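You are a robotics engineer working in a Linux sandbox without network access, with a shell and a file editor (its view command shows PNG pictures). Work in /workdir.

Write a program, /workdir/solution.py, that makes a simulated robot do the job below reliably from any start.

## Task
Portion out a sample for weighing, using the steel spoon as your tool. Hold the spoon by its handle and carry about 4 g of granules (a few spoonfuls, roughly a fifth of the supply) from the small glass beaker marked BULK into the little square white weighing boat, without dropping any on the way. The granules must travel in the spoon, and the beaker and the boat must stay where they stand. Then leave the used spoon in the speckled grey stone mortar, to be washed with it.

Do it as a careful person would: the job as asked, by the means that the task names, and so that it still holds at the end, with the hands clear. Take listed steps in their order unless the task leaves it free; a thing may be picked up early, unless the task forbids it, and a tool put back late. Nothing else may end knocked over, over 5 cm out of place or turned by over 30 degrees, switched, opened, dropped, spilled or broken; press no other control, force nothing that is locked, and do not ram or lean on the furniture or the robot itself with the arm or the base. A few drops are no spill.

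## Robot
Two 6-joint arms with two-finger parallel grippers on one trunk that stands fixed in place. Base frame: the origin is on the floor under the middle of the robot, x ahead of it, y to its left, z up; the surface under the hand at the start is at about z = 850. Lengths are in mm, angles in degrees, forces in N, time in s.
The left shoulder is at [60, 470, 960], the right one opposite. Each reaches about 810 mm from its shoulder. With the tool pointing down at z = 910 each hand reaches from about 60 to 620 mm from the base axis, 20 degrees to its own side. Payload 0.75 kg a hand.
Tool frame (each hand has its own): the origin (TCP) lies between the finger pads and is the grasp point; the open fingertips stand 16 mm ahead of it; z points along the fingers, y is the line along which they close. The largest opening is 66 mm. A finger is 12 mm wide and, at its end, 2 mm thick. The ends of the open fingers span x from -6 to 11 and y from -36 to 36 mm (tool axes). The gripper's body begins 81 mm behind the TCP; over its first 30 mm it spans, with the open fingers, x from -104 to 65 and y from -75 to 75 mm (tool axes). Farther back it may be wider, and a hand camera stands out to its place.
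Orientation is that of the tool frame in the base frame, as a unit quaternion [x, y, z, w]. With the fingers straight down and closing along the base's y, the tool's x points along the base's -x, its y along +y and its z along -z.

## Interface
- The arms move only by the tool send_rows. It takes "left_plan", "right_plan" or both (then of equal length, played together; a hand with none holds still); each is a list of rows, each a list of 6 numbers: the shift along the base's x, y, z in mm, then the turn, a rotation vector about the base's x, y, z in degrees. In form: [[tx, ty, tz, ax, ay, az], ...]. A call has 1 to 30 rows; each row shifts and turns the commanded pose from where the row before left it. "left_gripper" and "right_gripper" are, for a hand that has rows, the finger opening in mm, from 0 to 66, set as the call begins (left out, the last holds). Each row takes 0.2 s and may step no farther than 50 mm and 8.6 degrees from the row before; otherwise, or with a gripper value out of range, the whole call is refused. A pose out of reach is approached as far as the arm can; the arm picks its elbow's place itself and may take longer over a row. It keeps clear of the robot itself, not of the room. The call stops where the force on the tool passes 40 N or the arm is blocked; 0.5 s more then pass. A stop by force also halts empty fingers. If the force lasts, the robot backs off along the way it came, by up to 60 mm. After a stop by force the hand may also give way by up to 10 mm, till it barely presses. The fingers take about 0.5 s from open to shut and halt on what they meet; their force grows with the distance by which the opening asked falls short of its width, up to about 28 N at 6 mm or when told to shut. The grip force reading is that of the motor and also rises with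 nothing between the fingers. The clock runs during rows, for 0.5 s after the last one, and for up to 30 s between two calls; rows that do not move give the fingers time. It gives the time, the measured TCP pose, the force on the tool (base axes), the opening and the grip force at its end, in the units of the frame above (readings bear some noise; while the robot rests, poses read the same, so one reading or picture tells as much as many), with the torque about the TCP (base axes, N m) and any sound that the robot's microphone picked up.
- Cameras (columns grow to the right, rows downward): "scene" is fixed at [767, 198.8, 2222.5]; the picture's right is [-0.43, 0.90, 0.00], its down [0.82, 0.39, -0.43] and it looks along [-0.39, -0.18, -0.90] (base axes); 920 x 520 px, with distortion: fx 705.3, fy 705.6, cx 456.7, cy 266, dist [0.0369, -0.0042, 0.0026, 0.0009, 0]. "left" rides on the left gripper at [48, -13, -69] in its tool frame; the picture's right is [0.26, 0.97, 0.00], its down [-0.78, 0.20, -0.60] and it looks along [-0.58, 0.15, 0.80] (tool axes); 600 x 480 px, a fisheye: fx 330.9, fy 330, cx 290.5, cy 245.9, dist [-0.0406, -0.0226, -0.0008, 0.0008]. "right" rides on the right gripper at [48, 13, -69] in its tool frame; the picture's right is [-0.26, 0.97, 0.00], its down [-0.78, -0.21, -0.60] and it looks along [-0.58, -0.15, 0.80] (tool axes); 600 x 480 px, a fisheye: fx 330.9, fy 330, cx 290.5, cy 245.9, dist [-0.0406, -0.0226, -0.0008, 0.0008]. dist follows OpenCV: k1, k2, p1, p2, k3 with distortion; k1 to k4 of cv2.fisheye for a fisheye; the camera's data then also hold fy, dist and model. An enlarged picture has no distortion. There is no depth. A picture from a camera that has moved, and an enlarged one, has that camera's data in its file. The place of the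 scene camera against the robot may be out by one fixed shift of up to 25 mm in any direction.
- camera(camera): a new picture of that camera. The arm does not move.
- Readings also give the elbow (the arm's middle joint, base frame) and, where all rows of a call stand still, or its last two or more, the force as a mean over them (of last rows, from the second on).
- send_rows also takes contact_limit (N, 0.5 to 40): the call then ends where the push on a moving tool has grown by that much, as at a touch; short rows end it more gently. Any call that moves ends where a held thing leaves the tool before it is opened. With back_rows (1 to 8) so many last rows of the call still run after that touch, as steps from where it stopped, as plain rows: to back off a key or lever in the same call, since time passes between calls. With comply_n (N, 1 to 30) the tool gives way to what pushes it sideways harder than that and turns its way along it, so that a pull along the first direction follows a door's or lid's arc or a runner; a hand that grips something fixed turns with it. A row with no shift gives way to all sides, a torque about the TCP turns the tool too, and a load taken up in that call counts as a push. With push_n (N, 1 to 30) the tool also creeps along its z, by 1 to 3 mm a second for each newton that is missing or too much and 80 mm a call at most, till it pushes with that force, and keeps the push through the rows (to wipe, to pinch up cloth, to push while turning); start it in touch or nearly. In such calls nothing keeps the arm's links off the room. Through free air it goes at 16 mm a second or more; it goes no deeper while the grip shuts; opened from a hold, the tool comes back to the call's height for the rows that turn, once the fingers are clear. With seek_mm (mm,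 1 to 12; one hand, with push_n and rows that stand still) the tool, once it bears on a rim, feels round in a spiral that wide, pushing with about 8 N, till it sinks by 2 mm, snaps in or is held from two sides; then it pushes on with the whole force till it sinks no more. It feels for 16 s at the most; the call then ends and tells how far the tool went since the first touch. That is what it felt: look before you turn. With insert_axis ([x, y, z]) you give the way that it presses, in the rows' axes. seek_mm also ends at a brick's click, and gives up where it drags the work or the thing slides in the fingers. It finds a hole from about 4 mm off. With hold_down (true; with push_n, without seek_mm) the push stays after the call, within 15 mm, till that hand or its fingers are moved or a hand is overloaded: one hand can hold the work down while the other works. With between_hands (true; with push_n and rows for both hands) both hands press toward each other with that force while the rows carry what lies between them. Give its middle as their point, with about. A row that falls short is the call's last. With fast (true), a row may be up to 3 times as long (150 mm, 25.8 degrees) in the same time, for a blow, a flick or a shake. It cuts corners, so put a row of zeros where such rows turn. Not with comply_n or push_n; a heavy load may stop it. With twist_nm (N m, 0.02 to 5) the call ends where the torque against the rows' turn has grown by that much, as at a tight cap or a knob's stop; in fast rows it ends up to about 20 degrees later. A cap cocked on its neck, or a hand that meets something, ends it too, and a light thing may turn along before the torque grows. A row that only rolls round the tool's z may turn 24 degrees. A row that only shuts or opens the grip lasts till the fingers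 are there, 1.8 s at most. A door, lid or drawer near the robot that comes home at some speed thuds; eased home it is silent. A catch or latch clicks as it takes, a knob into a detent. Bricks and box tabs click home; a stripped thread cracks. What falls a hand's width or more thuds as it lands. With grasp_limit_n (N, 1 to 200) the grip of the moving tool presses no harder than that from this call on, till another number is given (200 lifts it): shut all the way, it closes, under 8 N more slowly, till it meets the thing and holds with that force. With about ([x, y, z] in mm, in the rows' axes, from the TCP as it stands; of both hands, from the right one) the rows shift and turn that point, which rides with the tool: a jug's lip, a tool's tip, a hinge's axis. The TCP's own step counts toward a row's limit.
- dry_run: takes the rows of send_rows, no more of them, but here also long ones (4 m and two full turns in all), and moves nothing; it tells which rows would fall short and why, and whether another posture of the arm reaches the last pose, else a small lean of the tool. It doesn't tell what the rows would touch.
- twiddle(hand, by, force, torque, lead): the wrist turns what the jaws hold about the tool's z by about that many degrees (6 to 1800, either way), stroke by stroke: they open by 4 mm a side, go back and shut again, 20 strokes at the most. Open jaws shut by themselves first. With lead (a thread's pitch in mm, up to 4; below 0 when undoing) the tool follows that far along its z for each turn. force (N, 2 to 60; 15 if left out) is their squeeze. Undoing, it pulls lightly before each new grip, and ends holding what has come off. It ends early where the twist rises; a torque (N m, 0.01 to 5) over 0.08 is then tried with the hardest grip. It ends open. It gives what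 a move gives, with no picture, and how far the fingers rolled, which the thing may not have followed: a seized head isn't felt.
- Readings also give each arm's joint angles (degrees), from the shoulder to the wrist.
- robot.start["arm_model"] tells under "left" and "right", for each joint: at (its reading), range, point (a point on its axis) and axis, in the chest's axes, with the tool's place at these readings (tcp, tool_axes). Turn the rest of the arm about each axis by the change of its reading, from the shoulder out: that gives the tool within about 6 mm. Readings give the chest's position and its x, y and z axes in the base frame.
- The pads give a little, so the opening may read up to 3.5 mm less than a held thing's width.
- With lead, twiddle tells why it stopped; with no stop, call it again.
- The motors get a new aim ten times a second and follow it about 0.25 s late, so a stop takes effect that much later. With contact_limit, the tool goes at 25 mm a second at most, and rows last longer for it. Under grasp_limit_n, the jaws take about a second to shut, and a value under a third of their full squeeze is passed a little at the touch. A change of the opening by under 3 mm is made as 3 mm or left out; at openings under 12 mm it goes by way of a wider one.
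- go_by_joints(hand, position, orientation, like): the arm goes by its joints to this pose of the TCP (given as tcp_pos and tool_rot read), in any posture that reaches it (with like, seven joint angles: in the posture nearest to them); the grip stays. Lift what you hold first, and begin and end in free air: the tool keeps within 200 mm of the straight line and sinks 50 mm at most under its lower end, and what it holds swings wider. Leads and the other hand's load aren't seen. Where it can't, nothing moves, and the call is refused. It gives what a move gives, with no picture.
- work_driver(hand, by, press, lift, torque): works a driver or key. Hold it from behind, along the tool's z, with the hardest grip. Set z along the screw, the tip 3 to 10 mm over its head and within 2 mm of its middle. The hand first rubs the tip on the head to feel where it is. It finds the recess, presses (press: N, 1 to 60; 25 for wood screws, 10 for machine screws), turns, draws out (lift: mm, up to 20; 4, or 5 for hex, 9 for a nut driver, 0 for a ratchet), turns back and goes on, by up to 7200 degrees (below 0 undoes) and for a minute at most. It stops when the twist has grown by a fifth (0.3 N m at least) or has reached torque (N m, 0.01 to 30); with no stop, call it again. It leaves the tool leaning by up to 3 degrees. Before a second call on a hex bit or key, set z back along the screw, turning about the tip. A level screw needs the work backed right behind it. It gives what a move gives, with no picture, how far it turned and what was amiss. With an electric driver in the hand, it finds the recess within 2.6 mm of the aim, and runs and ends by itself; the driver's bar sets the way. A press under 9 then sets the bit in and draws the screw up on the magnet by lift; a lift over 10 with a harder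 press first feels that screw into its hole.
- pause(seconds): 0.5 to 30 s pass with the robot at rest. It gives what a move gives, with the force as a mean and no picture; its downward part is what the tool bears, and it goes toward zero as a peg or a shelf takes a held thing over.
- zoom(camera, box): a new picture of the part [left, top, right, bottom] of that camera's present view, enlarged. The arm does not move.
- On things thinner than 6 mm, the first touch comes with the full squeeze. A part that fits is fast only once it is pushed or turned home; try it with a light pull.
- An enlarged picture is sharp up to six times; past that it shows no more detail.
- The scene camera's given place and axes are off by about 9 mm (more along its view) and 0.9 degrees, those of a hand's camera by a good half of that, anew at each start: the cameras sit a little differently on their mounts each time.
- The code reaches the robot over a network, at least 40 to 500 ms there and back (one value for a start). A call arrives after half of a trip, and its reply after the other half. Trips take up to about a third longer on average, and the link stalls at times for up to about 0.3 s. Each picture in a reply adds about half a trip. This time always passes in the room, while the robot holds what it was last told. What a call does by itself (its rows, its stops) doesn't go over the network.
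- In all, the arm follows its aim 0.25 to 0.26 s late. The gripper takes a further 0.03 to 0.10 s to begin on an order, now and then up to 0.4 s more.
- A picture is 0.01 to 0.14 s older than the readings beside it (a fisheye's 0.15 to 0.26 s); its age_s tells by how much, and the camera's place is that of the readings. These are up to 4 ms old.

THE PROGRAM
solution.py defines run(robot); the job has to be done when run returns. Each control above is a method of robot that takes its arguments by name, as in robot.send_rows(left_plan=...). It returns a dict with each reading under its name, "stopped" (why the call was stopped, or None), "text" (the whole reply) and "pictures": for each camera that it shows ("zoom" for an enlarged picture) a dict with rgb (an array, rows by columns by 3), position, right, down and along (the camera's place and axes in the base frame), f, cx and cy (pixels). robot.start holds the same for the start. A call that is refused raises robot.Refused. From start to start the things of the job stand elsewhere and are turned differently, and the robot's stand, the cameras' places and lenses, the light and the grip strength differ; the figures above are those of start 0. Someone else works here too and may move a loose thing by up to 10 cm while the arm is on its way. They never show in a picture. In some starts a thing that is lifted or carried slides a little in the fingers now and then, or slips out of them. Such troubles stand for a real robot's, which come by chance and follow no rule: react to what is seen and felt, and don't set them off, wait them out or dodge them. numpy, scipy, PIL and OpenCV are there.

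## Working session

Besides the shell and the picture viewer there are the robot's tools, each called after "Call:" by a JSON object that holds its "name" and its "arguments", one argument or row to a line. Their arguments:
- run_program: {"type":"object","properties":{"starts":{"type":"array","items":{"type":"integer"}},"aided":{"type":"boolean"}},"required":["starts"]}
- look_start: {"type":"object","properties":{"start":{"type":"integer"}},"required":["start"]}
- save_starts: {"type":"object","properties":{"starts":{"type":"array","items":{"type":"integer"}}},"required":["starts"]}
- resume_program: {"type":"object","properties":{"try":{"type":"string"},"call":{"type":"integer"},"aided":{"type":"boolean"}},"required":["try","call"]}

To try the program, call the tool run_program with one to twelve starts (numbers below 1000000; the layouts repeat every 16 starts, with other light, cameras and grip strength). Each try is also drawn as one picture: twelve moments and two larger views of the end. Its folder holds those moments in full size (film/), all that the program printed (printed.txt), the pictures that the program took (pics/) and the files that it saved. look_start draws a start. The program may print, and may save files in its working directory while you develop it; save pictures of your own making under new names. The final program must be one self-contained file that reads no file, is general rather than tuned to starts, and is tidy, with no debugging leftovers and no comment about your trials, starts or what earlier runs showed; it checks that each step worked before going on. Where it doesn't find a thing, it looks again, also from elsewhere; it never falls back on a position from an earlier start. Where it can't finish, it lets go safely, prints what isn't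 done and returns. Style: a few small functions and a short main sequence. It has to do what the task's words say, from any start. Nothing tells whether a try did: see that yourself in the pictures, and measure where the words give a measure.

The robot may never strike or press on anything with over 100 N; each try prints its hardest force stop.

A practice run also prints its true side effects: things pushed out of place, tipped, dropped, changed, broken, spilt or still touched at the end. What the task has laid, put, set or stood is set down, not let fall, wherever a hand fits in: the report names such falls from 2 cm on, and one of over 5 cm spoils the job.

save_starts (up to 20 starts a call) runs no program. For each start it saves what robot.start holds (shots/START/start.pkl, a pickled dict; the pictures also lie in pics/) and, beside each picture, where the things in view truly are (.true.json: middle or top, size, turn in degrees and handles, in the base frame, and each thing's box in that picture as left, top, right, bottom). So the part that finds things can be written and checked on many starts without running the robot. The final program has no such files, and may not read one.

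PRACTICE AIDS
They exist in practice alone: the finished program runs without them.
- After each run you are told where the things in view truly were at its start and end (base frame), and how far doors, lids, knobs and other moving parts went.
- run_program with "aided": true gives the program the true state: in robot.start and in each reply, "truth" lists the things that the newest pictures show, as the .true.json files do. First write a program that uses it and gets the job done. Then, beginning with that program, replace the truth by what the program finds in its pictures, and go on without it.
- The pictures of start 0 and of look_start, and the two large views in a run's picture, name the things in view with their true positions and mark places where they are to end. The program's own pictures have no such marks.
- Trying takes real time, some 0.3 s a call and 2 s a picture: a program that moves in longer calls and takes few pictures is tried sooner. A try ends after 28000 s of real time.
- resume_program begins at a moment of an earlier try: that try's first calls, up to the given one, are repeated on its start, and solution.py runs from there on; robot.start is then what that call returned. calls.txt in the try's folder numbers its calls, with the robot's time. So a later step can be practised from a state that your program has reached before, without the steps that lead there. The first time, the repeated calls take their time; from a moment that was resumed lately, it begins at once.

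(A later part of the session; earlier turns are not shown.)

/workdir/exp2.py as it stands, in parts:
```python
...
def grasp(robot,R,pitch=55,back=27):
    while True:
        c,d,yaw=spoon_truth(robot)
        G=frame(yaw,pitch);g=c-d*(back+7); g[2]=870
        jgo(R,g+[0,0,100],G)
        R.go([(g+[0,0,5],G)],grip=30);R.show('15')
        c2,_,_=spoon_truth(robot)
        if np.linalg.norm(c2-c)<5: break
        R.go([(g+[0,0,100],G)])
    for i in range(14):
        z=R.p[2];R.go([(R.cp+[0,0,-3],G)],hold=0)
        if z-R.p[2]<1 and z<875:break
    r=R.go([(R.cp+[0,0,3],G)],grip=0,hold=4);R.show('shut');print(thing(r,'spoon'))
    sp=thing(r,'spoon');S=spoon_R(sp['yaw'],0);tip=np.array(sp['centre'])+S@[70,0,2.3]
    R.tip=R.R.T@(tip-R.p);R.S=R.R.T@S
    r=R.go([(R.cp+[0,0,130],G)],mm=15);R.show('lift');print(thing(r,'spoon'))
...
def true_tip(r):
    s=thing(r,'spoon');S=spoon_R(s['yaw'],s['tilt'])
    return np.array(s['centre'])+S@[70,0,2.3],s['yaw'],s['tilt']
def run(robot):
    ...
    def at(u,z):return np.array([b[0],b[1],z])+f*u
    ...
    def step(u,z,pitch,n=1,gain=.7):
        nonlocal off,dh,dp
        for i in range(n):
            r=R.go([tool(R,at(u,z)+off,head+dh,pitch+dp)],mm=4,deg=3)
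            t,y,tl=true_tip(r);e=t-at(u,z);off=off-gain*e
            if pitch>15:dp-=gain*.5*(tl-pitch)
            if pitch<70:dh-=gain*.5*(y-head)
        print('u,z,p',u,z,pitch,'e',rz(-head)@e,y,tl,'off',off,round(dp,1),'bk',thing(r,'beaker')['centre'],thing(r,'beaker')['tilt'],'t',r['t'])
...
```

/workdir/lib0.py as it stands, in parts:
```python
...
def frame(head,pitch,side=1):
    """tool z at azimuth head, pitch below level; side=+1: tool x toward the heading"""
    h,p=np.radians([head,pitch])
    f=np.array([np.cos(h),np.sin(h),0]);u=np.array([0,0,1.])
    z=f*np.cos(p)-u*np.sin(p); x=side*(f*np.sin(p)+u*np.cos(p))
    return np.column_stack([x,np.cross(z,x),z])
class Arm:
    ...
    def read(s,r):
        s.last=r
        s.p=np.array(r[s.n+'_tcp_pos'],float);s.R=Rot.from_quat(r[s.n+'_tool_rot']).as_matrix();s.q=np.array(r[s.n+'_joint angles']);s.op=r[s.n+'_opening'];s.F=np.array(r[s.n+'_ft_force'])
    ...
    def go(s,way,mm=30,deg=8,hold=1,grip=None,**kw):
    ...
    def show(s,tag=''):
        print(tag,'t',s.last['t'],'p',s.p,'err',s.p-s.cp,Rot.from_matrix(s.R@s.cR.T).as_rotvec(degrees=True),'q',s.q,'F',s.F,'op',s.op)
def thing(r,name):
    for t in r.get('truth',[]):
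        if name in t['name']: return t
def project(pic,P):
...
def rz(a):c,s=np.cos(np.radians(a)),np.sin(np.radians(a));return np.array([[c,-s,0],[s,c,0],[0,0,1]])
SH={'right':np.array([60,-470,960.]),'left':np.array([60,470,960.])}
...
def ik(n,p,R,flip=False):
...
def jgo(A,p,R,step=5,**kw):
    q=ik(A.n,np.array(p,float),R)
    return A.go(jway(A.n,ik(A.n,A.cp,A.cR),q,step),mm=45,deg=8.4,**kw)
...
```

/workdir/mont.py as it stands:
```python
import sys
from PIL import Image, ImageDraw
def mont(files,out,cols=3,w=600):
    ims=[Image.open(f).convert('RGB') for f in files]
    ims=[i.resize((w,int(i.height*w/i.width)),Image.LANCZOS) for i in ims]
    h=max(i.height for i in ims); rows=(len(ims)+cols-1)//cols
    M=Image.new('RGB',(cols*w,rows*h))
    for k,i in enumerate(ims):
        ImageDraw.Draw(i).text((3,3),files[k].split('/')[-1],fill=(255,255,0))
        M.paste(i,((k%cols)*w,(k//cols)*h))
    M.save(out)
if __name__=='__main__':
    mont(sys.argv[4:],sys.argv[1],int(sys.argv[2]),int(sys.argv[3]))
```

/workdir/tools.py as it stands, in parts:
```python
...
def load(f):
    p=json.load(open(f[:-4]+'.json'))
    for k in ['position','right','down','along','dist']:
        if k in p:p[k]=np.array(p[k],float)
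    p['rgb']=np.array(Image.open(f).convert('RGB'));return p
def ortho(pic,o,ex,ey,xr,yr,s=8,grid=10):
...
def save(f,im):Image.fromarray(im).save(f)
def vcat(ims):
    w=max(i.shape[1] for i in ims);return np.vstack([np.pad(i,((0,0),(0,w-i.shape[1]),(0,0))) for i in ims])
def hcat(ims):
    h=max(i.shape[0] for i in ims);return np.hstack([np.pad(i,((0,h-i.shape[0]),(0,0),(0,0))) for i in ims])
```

View /workdir/v/a.png

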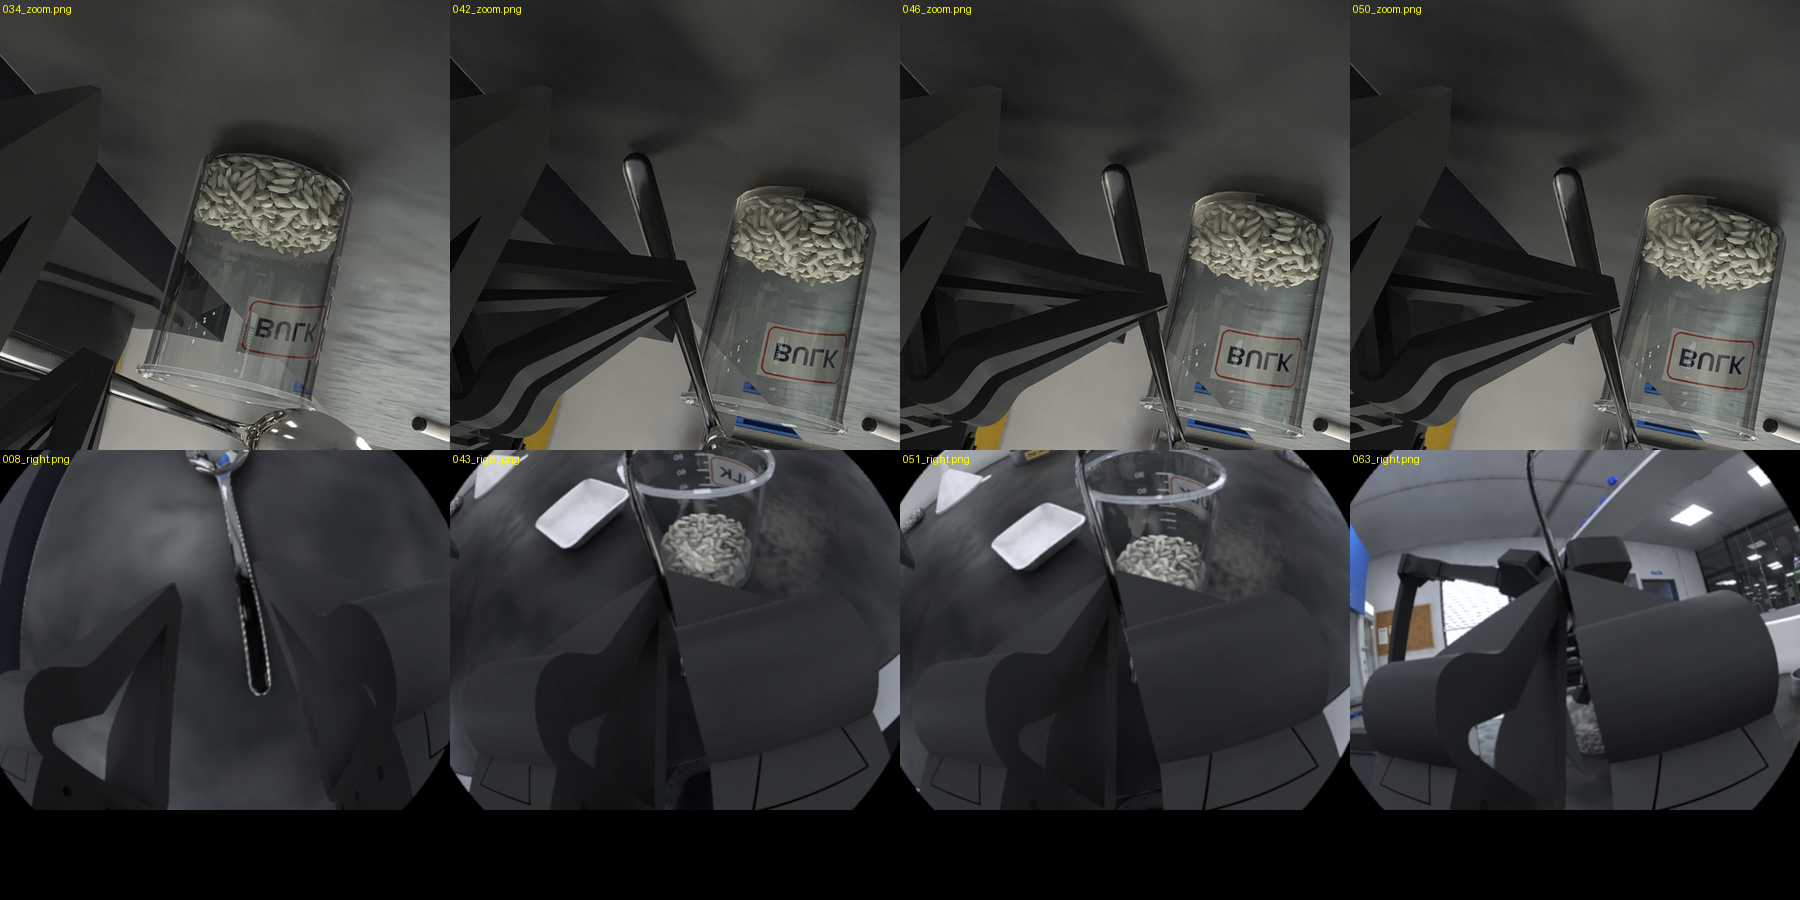

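```bash
cd /workdir; python3 - <<'EOF'
s=open('exp2.py').read()
s=s.replace("""    for i in range(14):
        z=R.p[2];R.go([(R.cp+[0,0,-3],G)],hold=0)
        if z-R.p[2]<1 and z<875:break
    r=R.go([(R.cp+[0,0,3],G)],grip=0,hold=4);R.show('shut');print(thing(r,'spoon'))
""","""    lag=R.p[2]-R.cp[2]
    for i in range(14):
        R.go([(R.cp+[0,0,-3],G)],hold=0);R.show('down')
        if R.p[2]-R.cp[2]>lag+4:break
    r=R.go([(R.cp+[0,0,4],G)],grip=0,hold=2,grasp_limit_n=5);R.show('shut');print(thing(r,'spoon'))
    r=R.go([(R.cp,G)],grip=0,hold=4,grasp_limit_n=200);R.show('shut');print(thing(r,'spoon'))
    assert R.op>5
""").replace("grip=30","grip=44")
s=s.replace("t,y,tl=true_tip(r);e=t-at(u,z);","t,y,tl=true_tip(r);assert abs(tl-pitch)<15;e=t-at(u,z);")
open('exp2.py','w').write(s)
EOF
cat lib0.py exp2.py > solution.py
```

```text
(no output)
```

Call:
{"name": "run_program", "arguments": {
  "starts": [10],
  "aided": true
}}

```text
start 10: the program crashed; ended at 27 s after 13 calls; force stops 0; side effects: scoop is still touched; picture: runs/009_start10/film.png
truly, at the start (base frame, mm): sampling spoon middle [373.0, -271.0, 857.0], turned 117.0 degrees; beaker middle [320.0, -94.0, 886.0], turned 47.0 degrees; weighing boat middle [420.0, -50.0, 858.0], turned -59.0 degrees; mortar middle [440.0, 225.0, 895.0], turned -55.0 degrees; granulate jar cap middle [548.0, -450.0, 927.0], turned -96.0 degrees; granulate jar middle [548.0, -450.0, 891.0], turned -96.0 degrees
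truly, at the end (base frame, mm): sampling spoon middle [367.0, -274.0, 860.0], turned 110.0 degrees; beaker middle [320.0, -94.0, 886.0], turned 47.0 degrees; weighing boat middle [420.0, -50.0, 858.0], turned -59.0 degrees; mortar middle [440.0, 225.0, 895.0], turned -55.0 degrees; granulate jar middle [548.0, -450.0, 891.0], turned -96.0 degrees; granulate jar cap middle [548.0, -450.0, 927.0], turned -96.0 degrees; test sieve middle [728.0, -303.0, 867.0], turned -90.0 degrees; funnel middle [728.0, 127.0, 912.0], turned -90.0 degrees; test sieve middle [728.0, -173.0, 867.0], turned -90.0 degrees; test sieve middle [728.0, -43.0, 867.0], turned -90.0 degrees; release card middle [518.0, -670.0, 851.0], turned -86.0 degrees; rubber stamp middle [668.0, -620.0, 889.0], turned -90.0 degrees
L t 8.7 p [373.8  54.3 932.4] err [-1.2  4.3  7.4] [ 0.1  1.6 -0.6] q [ 39.7  25.5   0.   88.1  45.   57.9 -87.4] F [ 2.  -0.3  6. ] op 65.9
15 t 15.4 p [ 386.4 -301.9  881.5] err [-2.  -0.6  6.5] [-0.7 -0.8 -0. ] q [ 10.2  17.    0.  110.5  35.6  67.7  54.7] F [2.8 0.4 5.1] op 44.1
down t 17.4 p [ 386.3 -302.1  877.8] err [-2.1 -0.8  5.8] [-0.7 -0.8 -0. ] q [ 10.2  17.4   0.  110.8  35.8  67.2  54.3] F [3.6 1.1 5.8] op 44.1
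down t 18.6 p [ 386.5 -302.4  874.2] err [-1.9 -1.1  5.2] [-0.6 -0.7 -0.1] q [ 10.1  17.9   0.  110.9  35.9  66.8  53.9] F [2.8 0.6 5.4] op 44.1
down t 20.0 p [ 386.8 -302.3  873.5] err [-1.6 -1.   7.5] [-0.4 -0.8  0.1] q [ 10.   18.    0.  111.   36.2  66.6  53.3] F [ 1.6 -0.8 10. ] op 43.7
down t 21.3 p [ 387.1 -302.2  873.4] err [-1.3 -0.9 10.4] [-0.2 -0.9 -0.1] q [  9.9  18.    0.  111.   36.4  66.6  53.2] F [ 0.1 -3.7 15.5] op 42.9
down t 22.6 p [ 387.5 -302.5  873.2] err [-0.9 -1.2 13.2] [ 0.2 -1.2  0.2] q [  9.8  18.    0.  111.2  36.7  66.4  52.5] F [ 0.4 -4.2 21.8] op 42.5
shut t 24.2 p [ 388.  -302.2  873.3] err [-0.4 -0.9  9.3] [ 0.2 -1.1 -0.2] q [  9.8  18.    0.  111.2  36.9  66.3  52.6] F [ 1.  -2.7 14.9] op 40.6
{'name': 'sampling spoon', 'centre': [373.0, -271.0, 857.0], 'size': [140.0, 29.0, 14.0], 'yaw': 117.0, 'tilt': 0, 'foot_top_z': [850.0, 864.0], 'handles': [[382.0, -288.0, 857.0]]}
shut t 26.3 p [ 388.9 -302.   873.6] err [ 0.5 -0.7  9.6] [ 0.1 -1.  -0.9] q [  9.8  18.    0.  111.2  36.9  66.1  53.4] F [ 0.2 -1.1 13.7] op 2.0
{'name': 'sampling spoon', 'centre': [367.0, -274.0, 860.0], 'size': [140.0, 29.0, 14.0], 'yaw': 110.0, 'tilt': 89, 'foot_top_z': [840.0, 881.0], 'handles': [[374.0, -292.0, 859.0]]}
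Traceback (most recent call last):
  File "solution.py", line 132, in run
    grasp(robot,R)
    ~~~~~^^^^^^^^^
  File "solution.py", line 115, in grasp
    assert R.op>5
           ^^^^^^
AssertionError
```

```bash
cd /workdir; cat > t.py <<'EOF'
exec(open('tools.py').read())
rows=[]
for ss in [(0,5,7),(9,12,13)]:
    ims=[]
    for s in ss:
        p=load(f'shots/{s}/pics/000_scene.png')
        ims.append(ortho(p,[0,0,860],[0,-1,0],[1,0,0],(-380,560),(170,620),.62,0))
    rows.append(hcat(ims))
for ss in [(0,5,7),(9,12,13)]:
    ims=[]
    for s in ss:
        p=load(f'shots/{s}/pics/000_right.png')
        ims.append(ortho(p,[0,0,860],[0,-1,0],[1,0,0],(-380,560),(170,620),.62,0))
    rows.append(hcat(ims))
save('v/a.png',vcat(rows))
# true camera pose from the truth boxes
from scipy.optimize import least_squares
import itertools
def boxes(p,T):
    out=[]
    for t in T:
        C=np.array(list(itertools.product([-.5,.5],repeat=3)))*t['size']@rz(t['yaw']).T+t['centre']
        uv=project(p,C);out.append(np.r_[uv.min(0),uv.max(0)]-t['box'])
    return np.concatenate(out)
def moved(p,x):
    q=dict(p);r=Rot.from_rotvec(x[:3],degrees=True)
    for k in ['right','down','along']:q[k]=r.apply(p[k])
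    q['position']=p['position']+x[3:];return q
for s in range(16):
    line='%2d '%s
    for cam in ['scene','right','left']:
        p=load(f'shots/{s}/pics/000_{cam}.png');T=[t for t in json.load(open(f'shots/{s}/pics/000_{cam}.true.json'))['things'] if 'box' in t and 'size' in t and not t['tilt']]
        r=least_squares(lambda x:boxes(moved(p,x),T),np.zeros(6),loss='soft_l1')
        line+='%s n%d rms%.1f %s | '%(cam[0],len(T),np.median(np.abs(r.fun)),r.x)
    print(line)
EOF
python3 t.py
```

```text
 0 s n6 rms4.2 [   9.2   -8.6   -1.5 -214.7 -225.7  175.2] | r n7 rms6.0 [ 4.7  1.1  1.1 -1.7 -5.2 -7.7] | l n5 rms3.2 [  0.5  -6.    0.  -29.2 -11.3 -18.6] | 
 1 s n4 rms1.4 [  1.2  -4.7   0.3 -44.7  -5.   58.6] | r n4 rms3.1 [ -4.7 -19.1  -6.2 -83.   47.2 -57.8] | l n4 rms1.8 [  2.8  -3.9  -0.4 -16.5  -5.4   1.7] | 
 2 s n6 rms4.9 [   3.4   -7.2    0.2 -119.   -40.3   56.3] | r n5 rms2.9 [ 0.8  3.   0.3 22.7 -8.7 28.1] | l n6 rms2.8 [  0.8  -4.4   0.7 -28.2 -22.    3.4] | 
 3 s n4 rms2.9 [   1.3  -10.5   -0.2 -196.6  -14.    55.7] | r n6 rms5.4 [ 0.2  5.6  1.7 35.6  4.5 19. ] | l n4 rms2.0 [ -3.2  -9.1   5.8 -85.2  -4.   -9.7] | 
 4 s n6 rms5.9 [  4.5   4.6   0.1  93.9 -57.4  60.7] | r n6 rms7.0 [-1.7  1.4  1.2 -4.9 -0.1  3.1] | l n6 rms7.3 [  -0.1  -12.1    7.2 -105.3  -41.3  -54.2] | 
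 5 s n6 rms4.3 [  2.4   1.9   0.6  28.9 -37.   94. ] | r n6 rms5.2 [  0.3  -4.   -5.4 -40.7 -18.5  -8.3] | l n4 rms1.2 [  2.4  -6.2   6.5 -21.1 -58.  -34.9] | 
 6 s n6 rms3.6 [  0.4  -4.4  -1.7 -84.4 -12.2  65. ] | r n6 rms5.0 [-7.8  1.6  0.7 14.7 30.4 -1.2] | l n5 rms7.0 [  5.3 -11.2   6.  -83.5 -51.5 -20.4] | 
 7 s n12 rms4.1 [  0.5   0.2   1.3  12.4 -25.4  18.2] | r n10 rms5.1 [  0.5   2.    3.1   6.9 -12.5   6. ] | l n4 rms2.4 [ -4.5  -0.3  -3.6 -22.2  41.3  31.3] | 
 8 s n4 rms3.7 [  2.7  11.6   2.5 165.9 -86.6 113.9] | r n4 rms2.8 [ -6.2  -7.9  -1.7 -47.9  57.6 -26.1] | l n4 rms1.1 [  2.6   3.1   5.6  11.8 -23.2  19. ] | 
 9 s n6 rms3.6 [-3.4  0.2 -0.9 10.3 68.9 -2.7] | r n6 rms6.5 [  3.5 -15.4  -1.8 -88.   -7.5 -45.8] | l n5 rms2.9 [   6.6  -30.7    6.1 -141.8  -64.1 -119.1] | 
10 s n6 rms2.3 [   3.4   -6.6   -0.2 -110.2  -67.4   51.5] | r n6 rms6.6 [ -0.7  -6.6  -2.9 -23.7 -14.6  10.4] | l n6 rms3.4 [-1.3 -1.4  2.6 -9.6  9.7  0.6] | 
11 s n5 rms2.5 [   1.5   -9.2    1.3 -213.8  -71.5   49.1] | r n5 rms1.6 [-1.3  0.  -1.6 -2.5 12.   0.6] | l n2 rms6.6 [ 1.5  1.8 -0.2 -5.3 26.1 58.1] | 
12 s n6 rms1.5 [   5.7   -1.2    0.1  -53.2 -113.1   87.5] | r n7 rms3.5 [ -1.1   0.6  -0.1 -11.2   9.8   4.5] | l n4 rms1.0 [  3.2  -4.3   4.6 -26.1 -38.4 -23.1] | 
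13 s n6 rms1.5 [-2.8  0.4  0.1  8.8 69.4 63.5] | r n6 rms2.1 [  2.4  -4.1   1.4 -43.8   6.9  -3.3] | l n4 rms2.9 [ -2.   -3.8  -0.   -3.8   7.7 -32.6] | 
14 s n9 rms7.8 [  3.1   3.1  -0.8  28.4 -85.   81. ] | r n9 rms6.0 [ -5.2  -7.4  -4.5 -20.3  47.9 -31.6] | l n8 rms4.0 [  1.8  -2.    2.9 -10.2  -1.2  24.7] | 
15 s n5 rms4.9 [  4.9   0.7  -0.3  48.3 -86.2  90.1] | r n4 rms1.4 [-3.1 -0.2  0.3  5.4  4.7 -2.1] | l n4 rms3.1 [  8.6   3.5   5.8  -6.  -87.9  30.8] | 
```

View /workdir/v/a.png

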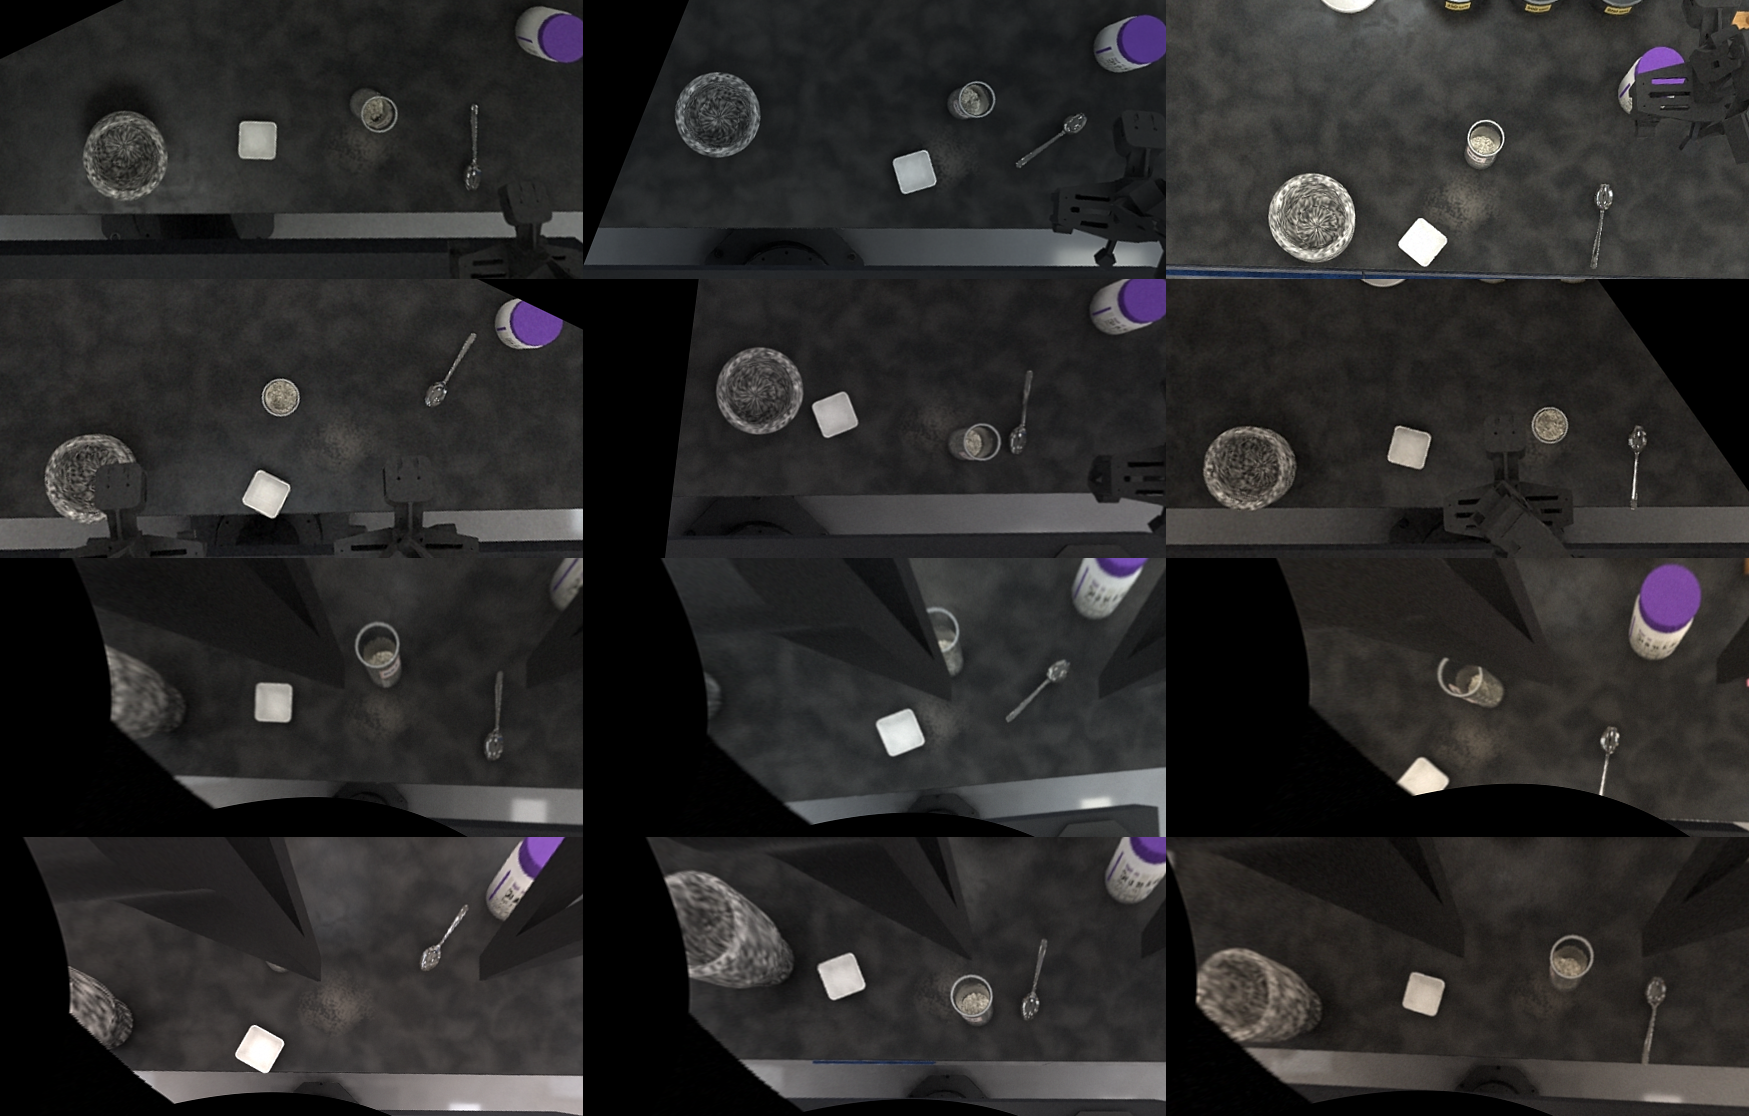

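```bash
cd /workdir; cat > exp3.py <<'EOF'
def cam_pose(target,head,pitch,dist):
    G=frame(head,pitch)
    d=G@np.array([-0.33,-0.1,0.94]);d/=np.linalg.norm(d)
    return target-d*dist-G@[48,13,-69],G
def run(robot):
    R=Arm(robot,'right');L=Arm(robot,'left')
    jgo(L,[300,560,1130],frame(20,90,-1))
    rng=np.random.default_rng(int(R.p[0]*10))
    b=np.array(thing(robot.start,'beaker')['centre']);bo=np.array(thing(robot.start,'boat')['centre'])
    mid=(b+bo)/2;sep=np.linalg.norm(b-bo)
    d=b-SH['right'];az=np.degrees(np.arctan2(d[1],d[0]))
    todo=[]
    for sg in (1,-1):
        for dh in (180,140,110,85,60,35):
            for pitch in (50,75,100,125):
                if dh==180 and sg<0:continue
                p,G=cam_pose(mid,az+sg*dh,pitch,max(210,sep*1.25));q=ik('right',p,G)
                if q is None or np.abs(q[5])>170 or q[4]>122 or abs(q[3])>170 or q[1]>66 or q[2]<25:continue
                low=min((p+G@v)[2] for v in ([0,0,16],[-104,40,-81],[-104,-40,-81],[60,30,-69],[60,-30,-69]))
                if low<965:continue
                todo.append((q[5]+q[3]*.01,p,G))
    todo.sort(key=lambda t:t[0]);print(len(todo))
    log=[]
    for _,p,G in todo[::max(1,len(todo)//14)]:
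        for dz in (0,12):
            r=jgo(R,p+[0,0,dz],G) if dz==0 else R.go([(p+[0,0,dz],G)])
            if r['stopped']:break
            r=robot.camera(camera='right');R.read(r)
            log.append(dict(cp=R.cp,cR=R.cR,p=R.p,R=R.R,q=R.q,F=R.F,pic=r['pictures']['right'],b=thing(r,'beaker'),bo=thing(r,'boat')))
    pickle.dump(log,open('log.pkl','wb'))
EOF
cat lib0.py exp3.py > solution.py
```

```text
(no output)
```

Call:
{"name": "run_program", "arguments": {
  "starts": [10,6,5,14],
  "aided": true
}}

```text
start 10: the program crashed; ended at 16 s after 4 calls; force stops 0; side effects: none; picture: runs/010_start10/film.png
truly, at the start (base frame, mm): sampling spoon middle [373.0, -271.0, 857.0], turned 117.0 degrees; beaker middle [320.0, -94.0, 886.0], turned 47.0 degrees; weighing boat middle [420.0, -50.0, 858.0], turned -59.0 degrees; mortar middle [440.0, 225.0, 895.0], turned -55.0 degrees; granulate jar cap middle [548.0, -450.0, 927.0], turned -96.0 degrees; granulate jar middle [548.0, -450.0, 891.0], turned -96.0 degrees
truly, at the end (base frame, mm): sampling spoon middle [373.0, -271.0, 857.0], turned 117.0 degrees; beaker middle [320.0, -94.0, 886.0], turned 47.0 degrees; weighing boat middle [420.0, -50.0, 858.0], turned -59.0 degrees; mortar middle [440.0, 225.0, 895.0], turned -55.0 degrees; bench towel middle [371.0, 748.0, 851.0], its own corners [[250.0, 899.0, 852.0], [258.0, 601.0, 852.0], [482.0, 602.0, 851.0], [473.0, 899.0, 851.0]], 100% lying open; test sieve middle [728.0, -43.0, 867.0], turned -90.0 degrees; test sieve middle [728.0, -173.0, 867.0], turned -90.0 degrees; blister pouch middle [578.0, 680.0, 854.0], turned -91.0 degrees; granulate jar cap middle [548.0, -450.0, 927.0], turned -96.0 degrees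; granulate jar middle [548.0, -450.0, 891.0], turned -96.0 degrees; funnel middle [728.0, 127.0, 912.0], turned -90.0 degrees; blister pouch middle [578.0, 790.0, 854.0], turned -86.0 degrees
24
Traceback (most recent call last):
  File "solution.py", line 123, in run
    r=robot.camera(camera='right');R.read(r)
                                   ~~~~~~^^^
  File "solution.py", line 15, in read
    s.p=np.array(r[s.n+'_tcp_pos'],float);s.R=Rot.from_quat(r[s.n+'_tool_rot']).as_matrix();s.q=np.array(r[s.n+'_joint angles']);s.op=r[s.n+'_opening'];s.F=np.array(r[s.n+'_ft_force'])
                 ~^^^^^^^^^^^^^^^^
KeyError: 'right_tcp_pos'

start 6: the program crashed; ended at 14 s after 4 calls; force stops 0; side effects: none; picture: runs/010_start6/film.png
truly, at the start (base frame, mm): sampling spoon middle [323.0, -188.0, 857.0], turned -88.0 degrees; beaker middle [430.0, -141.0, 886.0], turned -179.0 degrees; weighing boat middle [341.0, -57.0, 858.0], turned 114.0 degrees; mortar middle [375.0, 126.0, 895.0], turned 1.0 degrees; granulate jar cap middle [548.0, -450.0, 927.0], turned -96.0 degrees; granulate jar middle [548.0, -450.0, 891.0], turned -96.0 degrees
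truly, at the end (base frame, mm): sampling spoon middle [323.0, -188.0, 857.0], turned -88.0 degrees; beaker middle [430.0, -141.0, 886.0], turned -179.0 degrees; weighing boat middle [341.0, -57.0, 858.0], turned 114.0 degrees; mortar middle [375.0, 126.0, 895.0], turned 1.0 degrees; bench towel middle [371.0, 748.0, 851.0], its own corners [[250.0, 899.0, 852.0], [259.0, 601.0, 852.0], [482.0, 602.0, 851.0], [474.0, 898.0, 851.0]], 100% lying open; granulate jar cap middle [548.0, -450.0, 927.0], turned -96.0 degrees; granulate jar middle [548.0, -450.0, 891.0], turned -96.0 degrees; test sieve middle [790.0, -90.0, 867.0], turned -90.0 degrees; blister pouch middle [579.0, 570.0, 854.0], turned -96.0 degrees; funnel middle [790.0, 80.0, 912.0], turned -90.0 degrees
26
Traceback (most recent call last):
  File "solution.py", line 123, in run
    r=robot.camera(camera='right');R.read(r)
                                   ~~~~~~^^^
  File "solution.py", line 15, in read
    s.p=np.array(r[s.n+'_tcp_pos'],float);s.R=Rot.from_quat(r[s.n+'_tool_rot']).as_matrix();s.q=np.array(r[s.n+'_joint angles']);s.op=r[s.n+'_opening'];s.F=np.array(r[s.n+'_ft_force'])
                 ~^^^^^^^^^^^^^^^^
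KeyError: 'right_tcp_pos'

start 5: the program crashed; ended at 12 s after 4 calls; force stops 0; side effects: none; picture: runs/010_start5/film.png
truly, at the start (base frame, mm): sampling spoon middle [394.0, -388.0, 857.0], turned -53.0 degrees; beaker middle [455.0, -244.0, 886.0], turned -120.0 degrees; weighing boat middle [342.0, -161.0, 858.0], turned -73.0 degrees; mortar middle [428.0, 158.0, 895.0], turned 131.0 degrees; blister pouch middle [578.0, 520.0, 854.0], turned -96.0 degrees; bench towel middle [371.0, 698.0, 851.0], its own corners [[250.0, 849.0, 852.0], [258.0, 551.0, 852.0], [482.0, 552.0, 851.0], [473.0, 849.0, 851.0]], 100% lying open; blister pouch middle [578.0, 630.0, 854.0], turned -91.0 degrees; granulate jar cap middle [548.0, -500.0, 927.0], turned -96.0 degrees; granulate jar middle [548.0, -500.0, 891.0], turned -96.0 degrees; blister pouch middle [578.0, 740.0, 854.0], turned -86.0 degrees
truly, at the end (base frame, mm): sampling spoon middle [394.0, -388.0, 857.0], turned -53.0 degrees; beaker middle [455.0, -244.0, 886.0], turned -120.0 degrees; weighing boat middle [342.0, -161.0, 858.0], turned -73.0 degrees; mortar middle [428.0, 158.0, 895.0], turned 131.0 degrees; granulate jar cap middle [548.0, -500.0, 927.0], turned -96.0 degrees; bench towel middle [371.0, 698.0, 851.0], its own corners [[250.0, 849.0, 852.0], [258.0, 551.0, 852.0], [482.0, 552.0, 851.0], [473.0, 849.0, 851.0]], 100% lying open; granulate jar middle [548.0, -500.0, 891.0], turned -96.0 degrees; test sieve middle [728.0, -244.0, 867.0], turned -90.0 degrees; funnel middle [728.0, -74.0, 912.0], turned -90.0 degrees; test sieve middle [728.0, -374.0, 867.0], turned -90.0 degrees; blister pouch middle [578.0, 520.0, 854.0], turned -96.0 degrees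; blister pouch middle [578.0, 630.0, 854.0], turned -91.0 degrees; blister pouch middle [578.0, 740.0, 854.0], turned -86.0 degrees; test sieve middle [728.0, -504.0, 867.0], turned -90.0 degrees
30
Traceback (most recent call last):
  File "solution.py", line 123, in run
    r=robot.camera(camera='right');R.read(r)
                                   ~~~~~~^^^
  File "solution.py", line 15, in read
    s.p=np.array(r[s.n+'_tcp_pos'],float);s.R=Rot.from_quat(r[s.n+'_tool_rot']).as_matrix();s.q=np.array(r[s.n+'_joint angles']);s.op=r[s.n+'_opening'];s.F=np.array(r[s.n+'_ft_force'])
                 ~^^^^^^^^^^^^^^^^
KeyError: 'right_tcp_pos'

start 14: the program crashed; ended at 14 s after 4 calls; force stops 0; side effects: none; picture: runs/010_start14/film.png
truly, at the start (base frame, mm): sampling spoon middle [391.0, -313.0, 857.0], turned 135.0 degrees; beaker middle [251.0, -85.0, 886.0], turned 162.0 degrees; weighing boat middle [361.0, -31.0, 858.0], turned 33.0 degrees; mortar middle [275.0, 129.0, 895.0], turned 74.0 degrees; granulate jar cap middle [498.0, -450.0, 927.0], turned -96.0 degrees; granulate jar middle [498.0, -450.0, 891.0], turned -96.0 degrees; test sieve middle [648.0, -220.0, 867.0], turned -90.0 degrees; funnel middle [648.0, 80.0, 912.0], turned -90.0 degrees; test sieve middle [648.0, -90.0, 867.0], turned -90.0 degrees; prep bench fourth drawer middle [394.0, -210.0, 692.0], slid to 0.0 (shut 0.0, open 380.0)
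truly, at the end (base frame, mm): sampling spoon middle [391.0, -313.0, 857.0], turned 135.0 degrees; beaker middle [251.0, -85.0, 886.0], turned 162.0 degrees; weighing boat middle [361.0, -31.0, 858.0], turned 33.0 degrees; mortar middle [275.0, 129.0, 895.0], turned 74.0 degrees; test sieve middle [648.0, -90.0, 867.0], turned -90.0 degrees; bench towel middle [321.0, 748.0, 851.0], its own corners [[200.0, 899.0, 852.0], [209.0, 601.0, 852.0], [432.0, 602.0, 851.0], [424.0, 898.0, 851.0]], 100% lying open; funnel middle [648.0, 80.0, 912.0], turned -90.0 degrees; prep bench fourth drawer middle [394.0, -210.0, 692.0], slid to 0.0 (shut 0.0, open 380.0); blister pouch middle [529.0, 570.0, 854.0], turned -96.0 degrees; test sieve middle [648.0, -220.0, 867.0], turned -90.0 degrees; blister pouch middle [529.0, 680.0, 854.0], turned -91.0 degrees; prep bench third top drawer middle [394.0, 230.0, 691.0], slid to 0.0 (shut 0.0, open 380.0); blister pouch middle [529.0, 790.0, 854.0], turned -86.0 degrees; granulate jar cap middle [498.0, -450.0, 927.0], turned -96.0 degrees; granulate jar middle [498.0, -450.0, 891.0], turned -96.0 degrees
truly, parts that move: prep bench fourth drawer slides from 0 (shut) to 380 (open) mm: 0 at the start, 0 to 0 on the way, 0 at the end; prep bench third top drawer slides from 0 (shut) to 380 (open) mm: 0 at the start, 0 to 0 on the way, 0 at the end
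29
Traceback (most recent call last):
  File "solution.py", line 123, in run
    r=robot.camera(camera='right');R.read(r)
                                   ~~~~~~^^^
  File "solution.py", line 15, in read
    s.p=np.array(r[s.n+'_tcp_pos'],float);s.R=Rot.from_quat(r[s.n+'_tool_rot']).as_matrix();s.q=np.array(r[s.n+'_joint angles']);s.op=r[s.n+'_opening'];s.F=np.array(r[s.n+'_ft_force'])
                 ~^^^^^^^^^^^^^^^^
KeyError: 'right_tcp_pos'
```

```bash
cd /workdir; sed -i "s/r=robot.camera(camera='right');R.read(r)/r=robot.camera(camera='right')/" exp3.py; cat lib0.py exp3.py > solution.py
```

```text
(no output)
```

Call:
{"name": "run_program", "arguments": {
  "starts": [10,6,5],
  "aided": true
}}

```text
start 10: the program ran to its end; ended at 158 s after 98 calls; force stops 0; side effects: none; picture: runs/011_start10/film.png
truly, at the start (base frame, mm): sampling spoon middle [373.0, -271.0, 857.0], turned 117.0 degrees; beaker middle [320.0, -94.0, 886.0], turned 47.0 degrees; weighing boat middle [420.0, -50.0, 858.0], turned -59.0 degrees; mortar middle [440.0, 225.0, 895.0], turned -55.0 degrees; granulate jar cap middle [548.0, -450.0, 927.0], turned -96.0 degrees; granulate jar middle [548.0, -450.0, 891.0], turned -96.0 degrees
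truly, at the end (base frame, mm): sampling spoon middle [373.0, -271.0, 857.0], turned 117.0 degrees; beaker middle [320.0, -94.0, 886.0], turned 47.0 degrees; weighing boat middle [420.0, -50.0, 858.0], turned -59.0 degrees; mortar middle [440.0, 225.0, 895.0], turned -55.0 degrees; bench towel middle [371.0, 748.0, 851.0], its own corners [[250.0, 899.0, 852.0], [258.0, 601.0, 852.0], [482.0, 602.0, 851.0], [473.0, 899.0, 851.0]], 100% lying open; test sieve middle [728.0, -43.0, 867.0], turned -90.0 degrees; test sieve middle [728.0, -173.0, 867.0], turned -90.0 degrees; granulate jar cap middle [548.0, -450.0, 927.0], turned -96.0 degrees; blister pouch middle [578.0, 680.0, 854.0], turned -91.0 degrees; granulate jar middle [548.0, -450.0, 891.0], turned -96.0 degrees; funnel middle [728.0, 127.0, 912.0], turned -90.0 degrees; test sieve middle [728.0, -303.0, 867.0], turned -90.0 degrees
24

start 6: the program ran to its end; ended at 111 s after 106 calls; force stops 0; side effects: none; picture: runs/011_start6/film.png
truly, at the start (base frame, mm): sampling spoon middle [323.0, -188.0, 857.0], turned -88.0 degrees; beaker middle [430.0, -141.0, 886.0], turned -179.0 degrees; weighing boat middle [341.0, -57.0, 858.0], turned 114.0 degrees; mortar middle [375.0, 126.0, 895.0], turned 1.0 degrees; granulate jar cap middle [548.0, -450.0, 927.0], turned -96.0 degrees; granulate jar middle [548.0, -450.0, 891.0], turned -96.0 degrees
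truly, at the end (base frame, mm): sampling spoon middle [323.0, -188.0, 857.0], turned -88.0 degrees; beaker middle [430.0, -141.0, 886.0], turned -179.0 degrees; weighing boat middle [341.0, -57.0, 858.0], turned 114.0 degrees; mortar middle [375.0, 126.0, 895.0], turned 1.0 degrees; bench towel middle [371.0, 748.0, 851.0], its own corners [[250.0, 899.0, 852.0], [259.0, 601.0, 852.0], [482.0, 602.0, 851.0], [474.0, 898.0, 851.0]], 100% lying open; granulate jar cap middle [548.0, -450.0, 927.0], turned -96.0 degrees; granulate jar middle [548.0, -450.0, 891.0], turned -96.0 degrees; blister pouch middle [579.0, 570.0, 854.0], turned -96.0 degrees; test sieve middle [790.0, -90.0, 867.0], turned -90.0 degrees; test sieve middle [790.0, -220.0, 867.0], turned -90.0 degrees
26

start 5: the program ran to its end; ended at 85 s after 62 calls; force stops 0; side effects: none; picture: runs/011_start5/film.png
truly, at the start (base frame, mm): sampling spoon middle [394.0, -388.0, 857.0], turned -53.0 degrees; beaker middle [455.0, -244.0, 886.0], turned -120.0 degrees; weighing boat middle [342.0, -161.0, 858.0], turned -73.0 degrees; mortar middle [428.0, 158.0, 895.0], turned 131.0 degrees; blister pouch middle [578.0, 520.0, 854.0], turned -96.0 degrees; bench towel middle [371.0, 698.0, 851.0], its own corners [[250.0, 849.0, 852.0], [258.0, 551.0, 852.0], [482.0, 552.0, 851.0], [473.0, 849.0, 851.0]], 100% lying open; blister pouch middle [578.0, 630.0, 854.0], turned -91.0 degrees; granulate jar cap middle [548.0, -500.0, 927.0], turned -96.0 degrees; granulate jar middle [548.0, -500.0, 891.0], turned -96.0 degrees; blister pouch middle [578.0, 740.0, 854.0], turned -86.0 degrees
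truly, at the end (base frame, mm): sampling spoon middle [394.0, -388.0, 857.0], turned -53.0 degrees; beaker middle [455.0, -244.0, 886.0], turned -120.0 degrees; weighing boat middle [342.0, -161.0, 858.0], turned -73.0 degrees; mortar middle [428.0, 158.0, 895.0], turned 131.0 degrees; granulate jar cap middle [548.0, -500.0, 927.0], turned -96.0 degrees; bench towel middle [371.0, 698.0, 851.0], its own corners [[250.0, 849.0, 852.0], [258.0, 551.0, 852.0], [482.0, 552.0, 851.0], [473.0, 849.0, 851.0]], 100% lying open; granulate jar middle [548.0, -500.0, 891.0], turned -96.0 degrees; test sieve middle [728.0, -244.0, 867.0], turned -90.0 degrees; funnel middle [728.0, -74.0, 912.0], turned -90.0 degrees; test sieve middle [728.0, -374.0, 867.0], turned -90.0 degrees; blister pouch middle [578.0, 520.0, 854.0], turned -96.0 degrees; blister pouch middle [578.0, 630.0, 854.0], turned -91.0 degrees; blister pouch middle [578.0, 740.0, 854.0], turned -86.0 degrees
30
```

```bash
cd /workdir; python3 mont.py v/a.png 5 360 $(ls runs/011_start10/pics/*right.png | awk 'NR%5==2') $(ls runs/011_start6/pics/*right.png | awk 'NR%10==2' | head -5)
```

```text
(no output)
```

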